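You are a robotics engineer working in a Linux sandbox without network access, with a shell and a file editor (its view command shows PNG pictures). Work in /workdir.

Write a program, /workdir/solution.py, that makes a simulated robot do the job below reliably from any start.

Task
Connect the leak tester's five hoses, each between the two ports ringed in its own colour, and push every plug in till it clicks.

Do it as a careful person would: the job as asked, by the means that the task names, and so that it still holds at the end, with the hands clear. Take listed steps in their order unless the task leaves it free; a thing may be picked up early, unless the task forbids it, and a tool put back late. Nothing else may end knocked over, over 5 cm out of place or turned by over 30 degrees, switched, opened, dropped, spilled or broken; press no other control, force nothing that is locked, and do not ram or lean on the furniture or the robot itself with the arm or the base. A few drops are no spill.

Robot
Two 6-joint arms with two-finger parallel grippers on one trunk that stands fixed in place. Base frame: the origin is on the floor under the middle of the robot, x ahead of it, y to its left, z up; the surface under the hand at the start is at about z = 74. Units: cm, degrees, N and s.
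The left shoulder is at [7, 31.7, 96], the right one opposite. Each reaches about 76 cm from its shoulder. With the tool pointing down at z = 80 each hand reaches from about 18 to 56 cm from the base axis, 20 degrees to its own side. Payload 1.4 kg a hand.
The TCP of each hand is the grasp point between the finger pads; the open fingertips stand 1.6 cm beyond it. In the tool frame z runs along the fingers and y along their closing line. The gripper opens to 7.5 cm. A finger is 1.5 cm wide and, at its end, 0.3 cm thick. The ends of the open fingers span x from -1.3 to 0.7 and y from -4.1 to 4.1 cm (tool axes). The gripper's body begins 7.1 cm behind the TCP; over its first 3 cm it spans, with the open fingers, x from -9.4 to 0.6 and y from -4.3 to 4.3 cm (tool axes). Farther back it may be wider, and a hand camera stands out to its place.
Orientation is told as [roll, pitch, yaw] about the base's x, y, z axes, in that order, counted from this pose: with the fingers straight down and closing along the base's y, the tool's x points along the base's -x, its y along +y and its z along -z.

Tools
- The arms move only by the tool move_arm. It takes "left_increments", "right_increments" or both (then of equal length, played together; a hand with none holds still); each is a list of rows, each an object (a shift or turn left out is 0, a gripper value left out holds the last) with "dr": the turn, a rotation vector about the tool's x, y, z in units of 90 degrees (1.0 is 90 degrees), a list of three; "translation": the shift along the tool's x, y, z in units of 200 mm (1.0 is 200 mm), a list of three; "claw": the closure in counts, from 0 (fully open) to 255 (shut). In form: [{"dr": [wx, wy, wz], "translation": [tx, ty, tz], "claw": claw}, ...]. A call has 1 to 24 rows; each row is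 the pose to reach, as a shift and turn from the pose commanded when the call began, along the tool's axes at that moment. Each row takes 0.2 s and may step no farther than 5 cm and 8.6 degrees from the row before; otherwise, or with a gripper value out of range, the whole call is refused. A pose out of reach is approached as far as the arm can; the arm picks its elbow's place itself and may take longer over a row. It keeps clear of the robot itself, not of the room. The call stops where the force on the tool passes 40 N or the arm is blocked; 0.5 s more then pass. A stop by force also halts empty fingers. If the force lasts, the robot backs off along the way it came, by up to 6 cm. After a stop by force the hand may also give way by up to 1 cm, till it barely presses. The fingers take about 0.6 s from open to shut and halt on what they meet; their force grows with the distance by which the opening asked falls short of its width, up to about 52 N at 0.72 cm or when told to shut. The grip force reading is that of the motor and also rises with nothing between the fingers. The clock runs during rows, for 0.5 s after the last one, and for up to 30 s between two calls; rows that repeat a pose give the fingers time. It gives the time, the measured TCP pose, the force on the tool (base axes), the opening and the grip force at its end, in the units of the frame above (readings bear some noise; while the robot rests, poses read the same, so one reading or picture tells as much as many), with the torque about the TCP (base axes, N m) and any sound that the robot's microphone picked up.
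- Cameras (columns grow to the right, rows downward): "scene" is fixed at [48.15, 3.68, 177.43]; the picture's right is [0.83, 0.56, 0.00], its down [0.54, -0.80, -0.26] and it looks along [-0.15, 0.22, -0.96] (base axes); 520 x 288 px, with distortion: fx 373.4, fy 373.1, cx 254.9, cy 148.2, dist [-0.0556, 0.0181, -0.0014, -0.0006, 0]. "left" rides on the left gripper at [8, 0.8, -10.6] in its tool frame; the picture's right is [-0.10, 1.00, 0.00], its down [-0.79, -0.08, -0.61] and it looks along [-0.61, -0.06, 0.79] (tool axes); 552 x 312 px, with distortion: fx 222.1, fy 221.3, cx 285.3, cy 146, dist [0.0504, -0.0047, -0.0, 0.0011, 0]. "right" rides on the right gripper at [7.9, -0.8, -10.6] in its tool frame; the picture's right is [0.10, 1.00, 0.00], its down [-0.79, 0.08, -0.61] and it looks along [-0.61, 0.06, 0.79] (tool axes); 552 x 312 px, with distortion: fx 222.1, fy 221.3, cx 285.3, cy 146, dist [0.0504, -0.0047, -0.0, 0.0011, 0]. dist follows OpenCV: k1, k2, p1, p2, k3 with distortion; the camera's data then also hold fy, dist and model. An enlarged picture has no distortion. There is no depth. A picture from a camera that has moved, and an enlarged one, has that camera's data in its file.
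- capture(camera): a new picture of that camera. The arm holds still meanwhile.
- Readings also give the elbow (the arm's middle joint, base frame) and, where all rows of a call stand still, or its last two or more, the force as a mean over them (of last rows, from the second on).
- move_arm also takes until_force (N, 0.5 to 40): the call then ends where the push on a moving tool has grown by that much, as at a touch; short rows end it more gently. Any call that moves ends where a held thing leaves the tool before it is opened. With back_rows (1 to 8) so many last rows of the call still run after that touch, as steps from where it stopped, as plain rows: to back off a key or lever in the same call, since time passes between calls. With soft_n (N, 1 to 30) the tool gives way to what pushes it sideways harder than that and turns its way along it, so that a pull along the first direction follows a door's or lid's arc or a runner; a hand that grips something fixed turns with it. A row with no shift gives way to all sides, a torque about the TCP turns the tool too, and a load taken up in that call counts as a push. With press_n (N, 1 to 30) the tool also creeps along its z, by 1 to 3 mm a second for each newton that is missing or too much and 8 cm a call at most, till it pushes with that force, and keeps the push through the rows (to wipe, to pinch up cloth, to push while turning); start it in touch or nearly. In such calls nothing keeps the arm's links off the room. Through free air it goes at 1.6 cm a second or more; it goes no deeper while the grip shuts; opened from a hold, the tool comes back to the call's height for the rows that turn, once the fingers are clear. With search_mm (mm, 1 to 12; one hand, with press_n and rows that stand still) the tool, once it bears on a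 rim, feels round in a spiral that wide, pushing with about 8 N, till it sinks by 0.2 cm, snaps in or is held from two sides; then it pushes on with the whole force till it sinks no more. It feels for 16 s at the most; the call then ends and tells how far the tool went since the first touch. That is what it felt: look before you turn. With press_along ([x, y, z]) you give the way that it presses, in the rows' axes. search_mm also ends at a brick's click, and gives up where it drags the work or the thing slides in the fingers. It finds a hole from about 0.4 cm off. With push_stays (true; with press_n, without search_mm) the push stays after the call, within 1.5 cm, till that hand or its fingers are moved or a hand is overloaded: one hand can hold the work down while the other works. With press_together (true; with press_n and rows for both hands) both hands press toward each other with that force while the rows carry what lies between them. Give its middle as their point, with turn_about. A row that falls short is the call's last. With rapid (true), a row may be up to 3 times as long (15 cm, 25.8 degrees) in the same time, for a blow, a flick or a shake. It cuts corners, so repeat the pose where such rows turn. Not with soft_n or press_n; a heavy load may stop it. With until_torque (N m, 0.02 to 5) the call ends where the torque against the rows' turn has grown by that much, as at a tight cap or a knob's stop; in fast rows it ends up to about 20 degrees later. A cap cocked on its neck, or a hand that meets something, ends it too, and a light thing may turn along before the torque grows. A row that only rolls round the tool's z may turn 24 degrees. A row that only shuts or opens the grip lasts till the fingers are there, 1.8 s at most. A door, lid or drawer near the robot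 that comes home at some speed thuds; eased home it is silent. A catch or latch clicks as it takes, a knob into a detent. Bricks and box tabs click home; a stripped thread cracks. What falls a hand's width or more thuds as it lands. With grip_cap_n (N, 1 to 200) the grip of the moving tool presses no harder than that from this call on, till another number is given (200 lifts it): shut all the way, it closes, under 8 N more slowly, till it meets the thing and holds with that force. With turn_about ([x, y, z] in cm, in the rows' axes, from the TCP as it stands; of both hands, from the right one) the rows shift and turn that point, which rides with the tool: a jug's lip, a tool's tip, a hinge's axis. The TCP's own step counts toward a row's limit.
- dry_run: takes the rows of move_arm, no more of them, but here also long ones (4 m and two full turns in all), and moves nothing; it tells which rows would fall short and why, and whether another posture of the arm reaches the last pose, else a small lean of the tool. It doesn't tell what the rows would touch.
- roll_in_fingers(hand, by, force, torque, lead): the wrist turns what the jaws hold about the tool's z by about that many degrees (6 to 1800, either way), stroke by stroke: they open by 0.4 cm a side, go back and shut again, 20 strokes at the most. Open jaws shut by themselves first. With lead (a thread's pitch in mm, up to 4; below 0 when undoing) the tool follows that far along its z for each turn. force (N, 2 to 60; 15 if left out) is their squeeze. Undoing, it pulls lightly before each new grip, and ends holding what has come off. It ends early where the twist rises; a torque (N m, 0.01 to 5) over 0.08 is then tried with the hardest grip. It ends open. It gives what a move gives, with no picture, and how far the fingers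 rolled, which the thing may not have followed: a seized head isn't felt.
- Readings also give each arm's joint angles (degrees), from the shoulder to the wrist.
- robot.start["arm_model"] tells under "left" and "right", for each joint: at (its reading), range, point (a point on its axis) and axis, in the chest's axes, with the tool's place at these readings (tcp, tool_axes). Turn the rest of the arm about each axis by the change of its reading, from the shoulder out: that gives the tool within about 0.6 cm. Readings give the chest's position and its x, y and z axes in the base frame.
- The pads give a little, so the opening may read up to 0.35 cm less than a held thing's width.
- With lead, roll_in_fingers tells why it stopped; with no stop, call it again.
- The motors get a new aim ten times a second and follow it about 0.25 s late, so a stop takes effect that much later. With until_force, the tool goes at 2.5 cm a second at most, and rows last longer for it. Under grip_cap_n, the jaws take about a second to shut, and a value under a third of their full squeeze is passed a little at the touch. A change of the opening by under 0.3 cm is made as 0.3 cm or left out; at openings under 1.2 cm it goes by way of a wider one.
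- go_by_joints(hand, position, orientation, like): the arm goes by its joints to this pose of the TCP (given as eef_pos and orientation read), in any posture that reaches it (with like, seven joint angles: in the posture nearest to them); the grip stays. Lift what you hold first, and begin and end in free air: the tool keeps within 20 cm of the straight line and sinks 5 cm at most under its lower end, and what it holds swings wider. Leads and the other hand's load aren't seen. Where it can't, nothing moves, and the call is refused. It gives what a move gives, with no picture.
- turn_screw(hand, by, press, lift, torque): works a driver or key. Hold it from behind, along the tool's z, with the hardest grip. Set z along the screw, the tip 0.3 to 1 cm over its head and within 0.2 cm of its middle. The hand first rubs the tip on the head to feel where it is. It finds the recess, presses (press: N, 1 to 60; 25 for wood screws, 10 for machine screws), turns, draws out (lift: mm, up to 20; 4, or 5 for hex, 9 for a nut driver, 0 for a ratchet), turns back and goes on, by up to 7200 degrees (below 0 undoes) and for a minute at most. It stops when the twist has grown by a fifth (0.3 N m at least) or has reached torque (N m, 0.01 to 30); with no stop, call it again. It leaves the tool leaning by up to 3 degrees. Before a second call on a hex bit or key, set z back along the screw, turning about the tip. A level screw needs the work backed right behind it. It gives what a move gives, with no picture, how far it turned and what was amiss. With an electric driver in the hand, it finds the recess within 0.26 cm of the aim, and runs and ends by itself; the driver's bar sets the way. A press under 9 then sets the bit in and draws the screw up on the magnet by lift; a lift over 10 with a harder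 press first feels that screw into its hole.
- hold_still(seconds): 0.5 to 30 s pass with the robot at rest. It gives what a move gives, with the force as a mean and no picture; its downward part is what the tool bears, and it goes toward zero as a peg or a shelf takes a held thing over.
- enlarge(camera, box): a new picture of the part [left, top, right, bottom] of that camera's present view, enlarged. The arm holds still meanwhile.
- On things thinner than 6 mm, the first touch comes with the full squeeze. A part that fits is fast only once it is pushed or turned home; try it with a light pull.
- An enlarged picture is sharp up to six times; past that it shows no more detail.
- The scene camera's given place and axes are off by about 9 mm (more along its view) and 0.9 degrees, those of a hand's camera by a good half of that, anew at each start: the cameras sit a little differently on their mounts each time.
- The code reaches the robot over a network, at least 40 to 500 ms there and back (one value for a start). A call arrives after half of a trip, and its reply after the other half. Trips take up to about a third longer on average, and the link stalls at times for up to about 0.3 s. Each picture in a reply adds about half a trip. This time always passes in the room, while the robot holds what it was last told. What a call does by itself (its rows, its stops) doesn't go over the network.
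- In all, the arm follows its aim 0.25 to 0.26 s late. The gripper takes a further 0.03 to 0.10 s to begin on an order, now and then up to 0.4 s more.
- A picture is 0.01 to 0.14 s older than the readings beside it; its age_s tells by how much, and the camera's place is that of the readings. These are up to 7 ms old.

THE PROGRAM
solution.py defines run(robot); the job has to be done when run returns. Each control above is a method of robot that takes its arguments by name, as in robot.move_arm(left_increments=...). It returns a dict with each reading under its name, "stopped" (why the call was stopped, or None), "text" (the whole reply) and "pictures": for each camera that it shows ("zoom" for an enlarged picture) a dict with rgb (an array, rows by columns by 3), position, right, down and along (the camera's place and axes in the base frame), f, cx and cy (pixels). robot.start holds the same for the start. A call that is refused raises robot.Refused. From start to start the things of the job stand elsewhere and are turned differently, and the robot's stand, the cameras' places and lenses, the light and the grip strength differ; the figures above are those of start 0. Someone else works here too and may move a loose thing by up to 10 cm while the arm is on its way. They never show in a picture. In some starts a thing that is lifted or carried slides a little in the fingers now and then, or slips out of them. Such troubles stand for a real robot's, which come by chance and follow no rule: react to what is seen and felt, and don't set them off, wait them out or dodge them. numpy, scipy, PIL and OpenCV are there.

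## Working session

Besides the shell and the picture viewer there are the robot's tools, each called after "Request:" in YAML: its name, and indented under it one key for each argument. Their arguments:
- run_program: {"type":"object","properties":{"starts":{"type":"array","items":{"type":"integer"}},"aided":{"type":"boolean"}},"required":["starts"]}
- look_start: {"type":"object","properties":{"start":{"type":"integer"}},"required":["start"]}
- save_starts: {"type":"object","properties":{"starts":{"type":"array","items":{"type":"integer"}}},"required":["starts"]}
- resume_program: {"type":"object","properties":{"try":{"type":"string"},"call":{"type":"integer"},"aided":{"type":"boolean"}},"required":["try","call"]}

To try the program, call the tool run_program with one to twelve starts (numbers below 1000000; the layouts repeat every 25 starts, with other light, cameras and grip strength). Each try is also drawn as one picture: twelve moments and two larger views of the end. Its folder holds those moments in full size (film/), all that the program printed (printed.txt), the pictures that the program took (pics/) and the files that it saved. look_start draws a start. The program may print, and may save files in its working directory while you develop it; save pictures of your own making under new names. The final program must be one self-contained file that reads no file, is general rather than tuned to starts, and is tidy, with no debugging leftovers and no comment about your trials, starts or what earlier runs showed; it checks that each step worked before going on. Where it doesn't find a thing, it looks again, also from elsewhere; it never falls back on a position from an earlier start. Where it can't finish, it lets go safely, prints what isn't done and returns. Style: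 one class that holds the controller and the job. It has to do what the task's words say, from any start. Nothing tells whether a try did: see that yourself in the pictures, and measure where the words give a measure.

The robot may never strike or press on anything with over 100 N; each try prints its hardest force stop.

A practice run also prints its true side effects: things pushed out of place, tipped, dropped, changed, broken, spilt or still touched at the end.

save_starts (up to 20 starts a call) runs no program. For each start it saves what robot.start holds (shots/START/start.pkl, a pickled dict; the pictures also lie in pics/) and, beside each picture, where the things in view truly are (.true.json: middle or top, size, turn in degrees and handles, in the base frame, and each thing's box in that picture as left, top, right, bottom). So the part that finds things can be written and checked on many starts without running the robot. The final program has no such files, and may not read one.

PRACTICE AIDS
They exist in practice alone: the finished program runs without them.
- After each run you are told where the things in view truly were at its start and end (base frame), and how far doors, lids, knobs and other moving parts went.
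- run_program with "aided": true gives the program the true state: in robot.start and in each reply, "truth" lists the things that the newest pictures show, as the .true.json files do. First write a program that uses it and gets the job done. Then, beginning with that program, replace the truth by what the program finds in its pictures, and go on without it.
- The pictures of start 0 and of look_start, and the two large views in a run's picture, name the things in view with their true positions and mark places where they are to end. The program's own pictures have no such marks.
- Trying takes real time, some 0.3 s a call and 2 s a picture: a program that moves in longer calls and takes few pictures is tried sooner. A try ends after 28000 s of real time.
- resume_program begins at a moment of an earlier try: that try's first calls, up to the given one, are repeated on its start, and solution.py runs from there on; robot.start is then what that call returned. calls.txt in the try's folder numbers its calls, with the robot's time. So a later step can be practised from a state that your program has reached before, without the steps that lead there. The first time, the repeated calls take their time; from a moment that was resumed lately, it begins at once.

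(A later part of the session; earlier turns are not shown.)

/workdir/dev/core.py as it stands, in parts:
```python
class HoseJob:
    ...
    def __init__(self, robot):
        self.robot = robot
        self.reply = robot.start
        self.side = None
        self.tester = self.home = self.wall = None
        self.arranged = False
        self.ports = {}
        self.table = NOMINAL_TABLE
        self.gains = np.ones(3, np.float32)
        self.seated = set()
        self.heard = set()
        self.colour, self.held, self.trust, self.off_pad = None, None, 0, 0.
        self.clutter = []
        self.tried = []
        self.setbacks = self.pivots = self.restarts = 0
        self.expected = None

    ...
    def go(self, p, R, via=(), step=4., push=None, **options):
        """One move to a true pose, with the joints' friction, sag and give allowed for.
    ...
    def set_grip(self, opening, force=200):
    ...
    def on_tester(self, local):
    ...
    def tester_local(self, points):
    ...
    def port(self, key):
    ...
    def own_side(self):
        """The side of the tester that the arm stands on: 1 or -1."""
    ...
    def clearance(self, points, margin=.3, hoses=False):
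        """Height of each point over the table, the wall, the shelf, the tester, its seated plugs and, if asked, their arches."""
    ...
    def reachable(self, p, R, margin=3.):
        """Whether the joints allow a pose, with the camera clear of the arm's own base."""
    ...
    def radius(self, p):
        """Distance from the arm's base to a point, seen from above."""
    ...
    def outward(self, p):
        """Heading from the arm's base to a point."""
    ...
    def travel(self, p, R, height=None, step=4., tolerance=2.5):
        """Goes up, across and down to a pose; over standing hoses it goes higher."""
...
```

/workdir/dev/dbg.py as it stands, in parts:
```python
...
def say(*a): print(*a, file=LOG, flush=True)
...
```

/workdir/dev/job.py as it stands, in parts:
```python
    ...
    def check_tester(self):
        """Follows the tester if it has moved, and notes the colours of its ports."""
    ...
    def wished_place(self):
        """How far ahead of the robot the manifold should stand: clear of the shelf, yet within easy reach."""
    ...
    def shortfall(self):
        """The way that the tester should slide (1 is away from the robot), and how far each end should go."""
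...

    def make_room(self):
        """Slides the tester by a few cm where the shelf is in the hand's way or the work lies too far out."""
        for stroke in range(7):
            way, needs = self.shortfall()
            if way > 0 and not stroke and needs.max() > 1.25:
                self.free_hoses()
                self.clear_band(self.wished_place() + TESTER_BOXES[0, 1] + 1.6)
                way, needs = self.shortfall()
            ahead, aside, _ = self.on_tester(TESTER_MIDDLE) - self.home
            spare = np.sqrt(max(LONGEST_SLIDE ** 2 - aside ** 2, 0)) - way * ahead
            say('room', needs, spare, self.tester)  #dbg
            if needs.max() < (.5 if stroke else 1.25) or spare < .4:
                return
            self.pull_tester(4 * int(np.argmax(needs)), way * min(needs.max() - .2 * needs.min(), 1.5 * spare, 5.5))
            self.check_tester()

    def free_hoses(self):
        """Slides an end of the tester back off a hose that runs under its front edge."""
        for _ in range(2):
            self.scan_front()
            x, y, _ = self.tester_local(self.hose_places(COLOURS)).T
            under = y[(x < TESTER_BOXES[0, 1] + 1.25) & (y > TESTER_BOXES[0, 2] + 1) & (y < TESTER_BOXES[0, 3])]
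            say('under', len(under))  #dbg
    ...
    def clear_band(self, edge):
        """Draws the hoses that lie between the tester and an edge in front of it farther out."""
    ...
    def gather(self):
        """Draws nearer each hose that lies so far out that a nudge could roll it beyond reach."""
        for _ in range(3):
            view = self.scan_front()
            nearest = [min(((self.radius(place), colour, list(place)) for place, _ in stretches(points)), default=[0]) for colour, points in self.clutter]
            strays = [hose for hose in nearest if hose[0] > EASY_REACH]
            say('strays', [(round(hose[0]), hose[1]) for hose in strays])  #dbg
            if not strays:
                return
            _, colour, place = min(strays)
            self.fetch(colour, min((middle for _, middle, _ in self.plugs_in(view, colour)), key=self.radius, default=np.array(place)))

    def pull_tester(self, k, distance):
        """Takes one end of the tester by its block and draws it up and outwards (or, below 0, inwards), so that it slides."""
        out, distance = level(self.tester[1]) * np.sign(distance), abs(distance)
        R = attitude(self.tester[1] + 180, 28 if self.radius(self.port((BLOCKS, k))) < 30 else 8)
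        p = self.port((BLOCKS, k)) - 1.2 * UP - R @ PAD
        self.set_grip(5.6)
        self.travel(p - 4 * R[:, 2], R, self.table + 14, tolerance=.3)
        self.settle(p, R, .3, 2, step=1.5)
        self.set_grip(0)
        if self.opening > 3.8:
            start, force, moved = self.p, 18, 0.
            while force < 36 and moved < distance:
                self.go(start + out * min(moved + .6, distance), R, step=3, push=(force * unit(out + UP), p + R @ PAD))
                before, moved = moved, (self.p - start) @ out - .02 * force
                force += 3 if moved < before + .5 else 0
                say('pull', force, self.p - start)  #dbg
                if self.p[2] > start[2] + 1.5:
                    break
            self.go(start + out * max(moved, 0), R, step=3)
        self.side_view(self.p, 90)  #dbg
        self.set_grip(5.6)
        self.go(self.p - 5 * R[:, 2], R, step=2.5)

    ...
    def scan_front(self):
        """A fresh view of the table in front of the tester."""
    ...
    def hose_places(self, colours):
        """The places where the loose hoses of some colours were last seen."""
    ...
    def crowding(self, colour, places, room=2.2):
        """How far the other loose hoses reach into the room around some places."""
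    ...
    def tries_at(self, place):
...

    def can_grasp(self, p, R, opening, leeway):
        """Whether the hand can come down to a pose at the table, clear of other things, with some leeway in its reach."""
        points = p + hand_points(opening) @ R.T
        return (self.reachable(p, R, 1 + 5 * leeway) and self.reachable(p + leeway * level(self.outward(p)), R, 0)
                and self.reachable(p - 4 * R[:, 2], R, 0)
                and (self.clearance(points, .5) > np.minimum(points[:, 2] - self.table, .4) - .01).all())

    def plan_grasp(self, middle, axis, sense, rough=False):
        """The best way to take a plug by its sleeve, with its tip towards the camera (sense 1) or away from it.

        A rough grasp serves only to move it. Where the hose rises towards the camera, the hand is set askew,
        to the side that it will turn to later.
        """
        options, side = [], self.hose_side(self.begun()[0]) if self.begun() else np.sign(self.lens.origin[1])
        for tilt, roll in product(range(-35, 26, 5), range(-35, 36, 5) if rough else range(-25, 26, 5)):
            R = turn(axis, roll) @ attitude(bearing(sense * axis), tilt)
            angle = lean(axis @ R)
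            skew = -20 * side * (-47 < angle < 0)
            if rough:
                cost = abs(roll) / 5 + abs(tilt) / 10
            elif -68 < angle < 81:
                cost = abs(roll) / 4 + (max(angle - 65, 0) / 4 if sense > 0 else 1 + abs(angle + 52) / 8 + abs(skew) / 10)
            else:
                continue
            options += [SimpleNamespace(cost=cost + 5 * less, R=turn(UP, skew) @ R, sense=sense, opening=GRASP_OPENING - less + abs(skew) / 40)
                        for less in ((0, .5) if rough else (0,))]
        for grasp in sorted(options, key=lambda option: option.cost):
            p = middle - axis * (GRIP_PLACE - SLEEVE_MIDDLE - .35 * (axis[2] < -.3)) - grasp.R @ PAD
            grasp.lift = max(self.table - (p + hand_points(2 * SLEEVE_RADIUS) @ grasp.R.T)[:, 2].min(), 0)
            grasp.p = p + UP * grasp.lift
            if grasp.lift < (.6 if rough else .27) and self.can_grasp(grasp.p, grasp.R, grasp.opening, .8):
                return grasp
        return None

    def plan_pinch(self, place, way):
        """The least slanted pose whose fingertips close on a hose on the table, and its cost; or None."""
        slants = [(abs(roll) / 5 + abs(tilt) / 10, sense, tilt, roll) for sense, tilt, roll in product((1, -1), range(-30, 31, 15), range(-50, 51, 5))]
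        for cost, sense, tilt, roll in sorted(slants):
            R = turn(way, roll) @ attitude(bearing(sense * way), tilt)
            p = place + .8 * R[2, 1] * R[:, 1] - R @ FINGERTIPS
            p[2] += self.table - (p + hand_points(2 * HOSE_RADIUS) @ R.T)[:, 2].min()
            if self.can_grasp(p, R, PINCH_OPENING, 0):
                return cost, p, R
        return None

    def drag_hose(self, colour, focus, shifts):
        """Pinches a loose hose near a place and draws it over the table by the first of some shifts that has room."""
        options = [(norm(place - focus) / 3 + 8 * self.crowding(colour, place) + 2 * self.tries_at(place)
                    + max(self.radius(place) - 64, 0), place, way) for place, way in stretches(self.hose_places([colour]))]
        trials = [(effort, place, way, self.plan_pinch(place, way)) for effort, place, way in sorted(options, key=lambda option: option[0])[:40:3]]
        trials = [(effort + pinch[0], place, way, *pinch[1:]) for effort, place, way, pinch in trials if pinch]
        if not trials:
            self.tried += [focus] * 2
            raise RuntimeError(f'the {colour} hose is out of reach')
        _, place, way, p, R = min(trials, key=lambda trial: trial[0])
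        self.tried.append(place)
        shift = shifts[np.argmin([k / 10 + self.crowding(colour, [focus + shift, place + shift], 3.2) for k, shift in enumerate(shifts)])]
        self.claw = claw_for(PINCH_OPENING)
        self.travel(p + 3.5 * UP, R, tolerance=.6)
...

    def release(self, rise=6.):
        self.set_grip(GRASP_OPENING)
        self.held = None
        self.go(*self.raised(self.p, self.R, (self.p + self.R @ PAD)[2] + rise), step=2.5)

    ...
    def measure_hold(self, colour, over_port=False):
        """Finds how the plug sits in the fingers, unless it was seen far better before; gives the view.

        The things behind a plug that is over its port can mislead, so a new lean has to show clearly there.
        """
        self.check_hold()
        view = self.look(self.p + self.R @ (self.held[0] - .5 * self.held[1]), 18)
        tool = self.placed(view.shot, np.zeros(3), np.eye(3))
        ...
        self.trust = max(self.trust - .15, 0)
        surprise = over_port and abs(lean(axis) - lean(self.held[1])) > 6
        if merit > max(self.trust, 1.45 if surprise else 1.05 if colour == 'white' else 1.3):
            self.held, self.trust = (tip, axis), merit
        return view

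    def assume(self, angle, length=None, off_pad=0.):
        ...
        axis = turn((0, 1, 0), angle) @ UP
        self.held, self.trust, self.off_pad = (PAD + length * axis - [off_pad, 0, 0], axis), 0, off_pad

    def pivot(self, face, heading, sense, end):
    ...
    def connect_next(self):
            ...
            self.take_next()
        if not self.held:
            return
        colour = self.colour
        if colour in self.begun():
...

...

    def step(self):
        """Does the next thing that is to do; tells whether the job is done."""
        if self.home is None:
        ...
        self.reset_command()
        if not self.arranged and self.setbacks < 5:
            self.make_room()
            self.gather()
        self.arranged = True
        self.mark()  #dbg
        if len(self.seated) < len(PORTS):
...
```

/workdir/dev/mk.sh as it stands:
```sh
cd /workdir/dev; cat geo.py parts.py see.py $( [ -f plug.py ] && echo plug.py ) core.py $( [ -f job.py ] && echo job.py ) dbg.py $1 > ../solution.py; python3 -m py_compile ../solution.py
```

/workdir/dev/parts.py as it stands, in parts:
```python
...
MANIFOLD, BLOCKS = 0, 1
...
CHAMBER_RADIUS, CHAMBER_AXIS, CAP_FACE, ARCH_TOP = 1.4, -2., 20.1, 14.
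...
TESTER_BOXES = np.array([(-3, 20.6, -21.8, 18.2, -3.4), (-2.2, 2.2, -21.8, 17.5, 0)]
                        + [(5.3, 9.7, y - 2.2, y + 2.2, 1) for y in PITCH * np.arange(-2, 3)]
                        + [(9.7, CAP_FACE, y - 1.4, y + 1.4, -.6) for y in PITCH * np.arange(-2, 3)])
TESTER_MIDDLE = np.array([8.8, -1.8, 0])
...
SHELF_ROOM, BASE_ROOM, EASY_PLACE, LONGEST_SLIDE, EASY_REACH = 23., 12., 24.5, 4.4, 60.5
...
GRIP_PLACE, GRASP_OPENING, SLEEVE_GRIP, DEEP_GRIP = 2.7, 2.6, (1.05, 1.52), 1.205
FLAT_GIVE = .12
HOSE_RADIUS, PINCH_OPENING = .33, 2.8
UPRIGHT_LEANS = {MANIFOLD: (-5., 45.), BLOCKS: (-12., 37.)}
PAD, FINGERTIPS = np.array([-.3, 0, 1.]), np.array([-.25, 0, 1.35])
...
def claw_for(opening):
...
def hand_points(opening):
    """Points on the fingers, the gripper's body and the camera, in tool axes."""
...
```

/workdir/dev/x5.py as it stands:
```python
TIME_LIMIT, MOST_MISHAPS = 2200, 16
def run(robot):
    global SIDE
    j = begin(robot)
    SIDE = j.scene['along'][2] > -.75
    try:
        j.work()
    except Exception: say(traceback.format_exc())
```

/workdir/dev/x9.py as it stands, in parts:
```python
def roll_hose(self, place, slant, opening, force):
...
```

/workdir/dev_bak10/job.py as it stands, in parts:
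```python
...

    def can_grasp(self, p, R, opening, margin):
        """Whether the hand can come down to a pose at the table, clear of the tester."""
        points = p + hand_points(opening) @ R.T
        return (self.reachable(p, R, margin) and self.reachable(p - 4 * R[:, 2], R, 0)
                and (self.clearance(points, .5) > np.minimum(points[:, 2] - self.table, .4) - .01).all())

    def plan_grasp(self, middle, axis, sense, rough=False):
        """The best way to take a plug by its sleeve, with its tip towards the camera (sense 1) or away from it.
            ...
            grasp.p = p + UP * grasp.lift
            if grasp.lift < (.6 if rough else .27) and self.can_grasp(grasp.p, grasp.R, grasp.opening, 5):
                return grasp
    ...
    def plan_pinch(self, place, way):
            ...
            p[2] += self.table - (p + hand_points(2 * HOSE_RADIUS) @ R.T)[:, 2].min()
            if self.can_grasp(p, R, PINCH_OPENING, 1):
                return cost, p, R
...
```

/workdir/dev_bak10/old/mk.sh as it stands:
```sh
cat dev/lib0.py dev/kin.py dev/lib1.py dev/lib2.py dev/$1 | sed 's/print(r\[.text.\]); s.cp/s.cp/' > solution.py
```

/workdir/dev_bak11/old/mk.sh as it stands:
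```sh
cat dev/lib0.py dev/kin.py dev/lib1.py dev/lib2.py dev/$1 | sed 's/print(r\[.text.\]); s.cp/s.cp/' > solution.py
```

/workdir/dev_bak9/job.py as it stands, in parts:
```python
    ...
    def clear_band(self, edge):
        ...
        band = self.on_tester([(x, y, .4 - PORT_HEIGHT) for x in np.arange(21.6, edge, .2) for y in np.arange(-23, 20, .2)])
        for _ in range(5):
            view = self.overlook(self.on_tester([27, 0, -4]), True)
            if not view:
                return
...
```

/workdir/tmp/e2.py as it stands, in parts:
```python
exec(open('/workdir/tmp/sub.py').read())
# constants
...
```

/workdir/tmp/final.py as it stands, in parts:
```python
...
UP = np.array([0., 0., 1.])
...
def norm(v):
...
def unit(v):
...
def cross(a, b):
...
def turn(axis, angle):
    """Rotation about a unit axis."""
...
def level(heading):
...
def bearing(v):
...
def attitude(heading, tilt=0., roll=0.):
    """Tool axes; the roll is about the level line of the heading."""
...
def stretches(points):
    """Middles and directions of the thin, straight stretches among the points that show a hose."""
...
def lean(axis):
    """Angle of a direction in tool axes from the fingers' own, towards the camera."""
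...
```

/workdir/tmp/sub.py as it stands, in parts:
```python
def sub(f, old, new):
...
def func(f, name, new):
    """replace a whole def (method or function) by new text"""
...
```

```bash
cd /workdir; cat > tmp/e3.py <<'EOF'
exec(open('/workdir/tmp/sub.py').read())
# lean history
sub('core.py', "        self.clutter = []\n        self.tried = []\n", "        self.leans, self.clutter, self.tried = [], [], []\n")
sub('job.py', """        The things behind a plug that is over its port can mislead, so a new lean has to show clearly there.
""", """        The things behind a plug that is over its port can mislead, so a new lean has to show clearly there, or twice.
""")
sub('job.py', """        surprise = over_port and abs(lean(axis) - lean(self.held[1])) > 6
""", """        surprise = over_port and min(abs(lean(axis) - other) for other in self.leans) > 6
        self.leans.append(lean(axis))
""")
sub('job.py', """        self.held, self.trust, self.off_pad = (PAD + length * axis - [off_pad, 0, 0], axis), 0, off_pad
""", """        self.held = PAD + length * axis - [off_pad, 0, 0], axis
        self.trust, self.off_pad, self.leans = 0, off_pad, [angle]
""")
# sliding the tester
func('job.py', 'make_room', '''
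    def make_room(self):
        """Slides the tester by a few cm where the shelf is in the hand's way or the work lies too far out."""
        stalls = np.zeros(2)
        for stroke in range(7):
            way, needs = self.shortfall()
            if way > 0 and not stroke and needs.max() > 1.25:
                self.free_hoses()
                self.clear_band(self.wished_place() + TESTER_BOXES[0, 1] + 1.6)
                way, needs = self.shortfall()
            ahead, aside, _ = self.on_tester(TESTER_MIDDLE) - self.home
            spare = np.sqrt(max(LONGEST_SLIDE ** 2 - aside ** 2, 0)) - way * ahead
            end = int(np.argmax(needs * (stalls <= (way > 0))))
            say('room', needs, spare, self.tester)  #dbg
            if needs[end] < (.5 if stroke else 1.25) or spare < .4 or stalls[end] > (way > 0):
                return
            before = self.port((BLOCKS, 4 * end))
            self.pull_tester(4 * end, way * min(needs[end] - .2 * needs.min(), 1.5 * spare, 5.5))
            self.check_tester()
            moved = way * (self.port((BLOCKS, 4 * end)) - before)[0]
            stalls = (stalls + np.eye(2)[end]) * (moved < .6)
''')
sub('job.py', """            while force < 36 and moved < distance:
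                self.go(start + out * min(moved + .6, distance), R, step=3, push=(force * unit(out + UP), p + R @ PAD))
                before, moved = moved, (self.p - start) @ out - .02 * force
""", """            while force < (36 if out[0] > 0 else 29) and moved < distance:
                try:
                    self.go(start + out * min(moved + .6, distance), R, step=3, push=(force * unit(out + UP), p + R @ PAD))
                except RuntimeError:
                    break
                before, moved = moved, (self.p - start) @ out - .02 * force
""")
sub('job.py', """    def release(self, rise=6.):
        self.set_grip(GRASP_OPENING)
""", """    def open_fingers(self):
        self.set_grip(GRASP_OPENING if self.opening < 3.5 else 5.6)

    def release(self, rise=6.):
        self.open_fingers()
""")
sub('job.py', """            if not self.held:
                self.set_grip(GRASP_OPENING)
""", """            if not self.held:
                self.open_fingers()
""")
sub('job.py', """        if not self.arranged and self.setbacks < 5:
            self.make_room()
            self.gather()
        self.arranged = True
""", """        if not self.arranged:
            self.arrange()
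""")
sub('job.py', """    def step(self):
""", """    def arrange(self):
        \"\"\"Brings the tester and the hoses to where the hand can work, unless that keeps failing.\"\"\"
        if self.setbacks < 5:
            if self.setbacks:
                self.check_tester()
            self.make_room()
            self.gather()
        self.arranged, self.setbacks = True, 0

    def step(self):
""")
# reach
func('job.py', 'can_grasp', '''
    def can_grasp(self, p, R, opening, margin):
        """Whether the hand can come down to a pose at the table, clear of other things and short of the arm's full stretch."""
        points, farther = p + hand_points(opening) @ R.T, p + 1.3 * level(self.outward(p))
        return (self.reachable(p, R, margin) and self.reachable(farther, R, 0) and self.reachable(farther - 4 * R[:, 2], R, 0)
                and (self.clearance(points, .5) > np.minimum(points[:, 2] - self.table, .4) - .01).all())
''')
sub('job.py', "grasp.opening, .8):", "grasp.opening, 5):")
sub('job.py', "PINCH_OPENING, 0):", "PINCH_OPENING, 1):")
sub('job.py', """    def drag_hose(self, colour, focus, shifts):
        \"\"\"Pinches a loose hose near a place and draws it over the table by the first of some shifts that has room.\"\"\"
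        options = [(norm(place - focus) / 3 + 8 * self.crowding(colour, place) + 2 * self.tries_at(place)
                    + max(self.radius(place) - 64, 0), place, way) for place, way in stretches(self.hose_places([colour]))]
        trials = [(effort, place, way, self.plan_pinch(place, way)) for effort, place, way in sorted(options, key=lambda option: option[0])[:40:3]]
""", """    def roll_hose(self, place):
        \"\"\"Lays the flat of a finger on a hose and rolls it nearer; tells whether there is room for that.\"\"\"
        out = level(self.outward(place))
        for beyond, side in product((5, 4, 3, 2), (1, -1)):
            R = turn(cross(out, UP), 60) @ attitude(bearing(out) + 90 * side * self.own_side())
            points = hand_points(PINCH_OPENING) @ R.T
            p = np.r_[place[:2], self.table] + beyond * out - points[np.argmin(points[:, 2])]
            end = p - (beyond + 2) * out
            if (self.reachable(p + out, R) and self.clearance(p + points).min() > -.1
                    and self.tester_local(end + R @ PAD)[0] > CAP_FACE + 13 + 4 * bool(self.seated)):
                say('roll', self.tester_local(place), round(self.radius(place), 1), beyond)  #dbg
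                self.claw = claw_for(PINCH_OPENING)
                self.travel(p + 3 * UP, R, tolerance=.8)
                self.go(p + .3 * UP, R, step=1, push=(-1.5 * UP, p))
                self.go(end, R, step=.8, push=(-1.5 * UP, p))
                self.go(self.p + 8 * UP, R, step=2)
                return True
        return False

    def drag_hose(self, colour, focus, shifts):
        \"\"\"Pinches a loose hose near a place and draws it over the table by the first of some shifts that has room.

        A hose that lies too far out for a sure pinch is rolled instead.
        \"\"\"
        options = [(norm(place - focus) / 3 + 8 * self.crowding(colour, place) + 2 * self.tries_at(place)
                    + max(self.radius(place) - PINCH_REACH, 0) / 2, place, way) for place, way in stretches(self.hose_places([colour]))]
        options = sorted(options, key=lambda option: option[0])[:40:3]
        for _, place, _ in options:
            if self.radius(place) + 2 * self.tries_at(place) < PINCH_REACH:
                break
            if self.roll_hose(place):
                return
        trials = [(effort, place, way, self.plan_pinch(place, way)) for effort, place, way in options]
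""")
sub('parts.py', "HOSE_RADIUS, PINCH_OPENING = .33, 2.8", "HOSE_RADIUS, PINCH_OPENING, PINCH_REACH = .33, 2.8, 64.")
sub('job.py', """        for _ in range(3):
            view = self.scan_front()
            nearest""", """        for _ in range(5):
            view = self.scan_front()
            nearest""")
EOF
python3 tmp/e3.py; sh dev/mk.sh x5.py; python3 dev/lint.py
cat > tmp/t54.py <<'EOF'
import glob,re,collections
st=collections.defaultdict(collections.Counter)
for f in sorted(glob.glob('/workdir/runs/03[5678]_*/log.txt')):
    for seg in open(f).read().split('== mark')[1:]:
        n=seg.split('\n')[0].count('(')
        sp=re.findall(r'^spotted (\w+) [\d.]+ \[.*?\] \[.*?\] ([\d.]+) crowd ([\d.]+)',seg,re.M)
        if n%2 or not sp or '\nhover' not in seg: continue
        c,cost,crowd=min(sp,key=lambda s:float(s[1]))
        head=seg.split('\npivot')[0]
        t=re.search(r'^TROUBLE (.*)',head,re.M)
        st[min(round(float(crowd)*2)/2,1.5)]['fail' if t else 'regrip' if '\nregrip' in head else 'ok']+=1
for k in sorted(st): print(k,dict(st[k]))
EOF
python3 tmp/t54.py
```

```text
undefined attrs {'seen', 'side_view', 'keep', 'mark', 'trace'} unused methods {'__init__', 'work'}
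unused globals {'run', 'time'}
0.0 {'ok': 102, 'fail': 21, 'regrip': 26}
0.5 {'fail': 4, 'ok': 9, 'regrip': 1}
1.0 {'fail': 14, 'regrip': 2, 'ok': 6}
```

```bash
cd /workdir; ls; wc -l dev/*.py; cat dev/mk.sh; cat dev/x5.py
```

```text
__pycache__
dev
dev_bak10
dev_bak11
dev_bak5
dev_bak6
dev_bak8
dev_bak9
pics
runs
shots
solution.py
start0
tmp
   382 dev/core.py
    43 dev/dbg.py
   136 dev/geo.py
   990 dev/job.py
     8 dev/l.py
    15 dev/lint.py
    27 dev/load.py
    15 dev/m.py
    16 dev/p.py
    65 dev/parts.py
   306 dev/plug.py
    36 dev/s.py
   159 dev/see.py
    13 dev/tidy.py
    12 dev/tr.py
     8 dev/v.py
    27 dev/x1.py
    51 dev/x2.py
    18 dev/x3.py
    13 dev/x4.py
     8 dev/x5.py
    24 dev/x6.py
    20 dev/x7.py
    17 dev/x8.py
    35 dev/x9.py
  2444 total
cd /workdir/dev; cat geo.py parts.py see.py $( [ -f plug.py ] && echo plug.py ) core.py $( [ -f job.py ] && echo job.py ) dbg.py $1 > ../solution.py; python3 -m py_compile ../solution.py
TIME_LIMIT, MOST_MISHAPS = 2200, 16
def run(robot):
    global SIDE
    j = begin(robot)
    SIDE = j.scene['along'][2] > -.75
    try:
        j.work()
    except Exception: say(traceback.format_exc())
```

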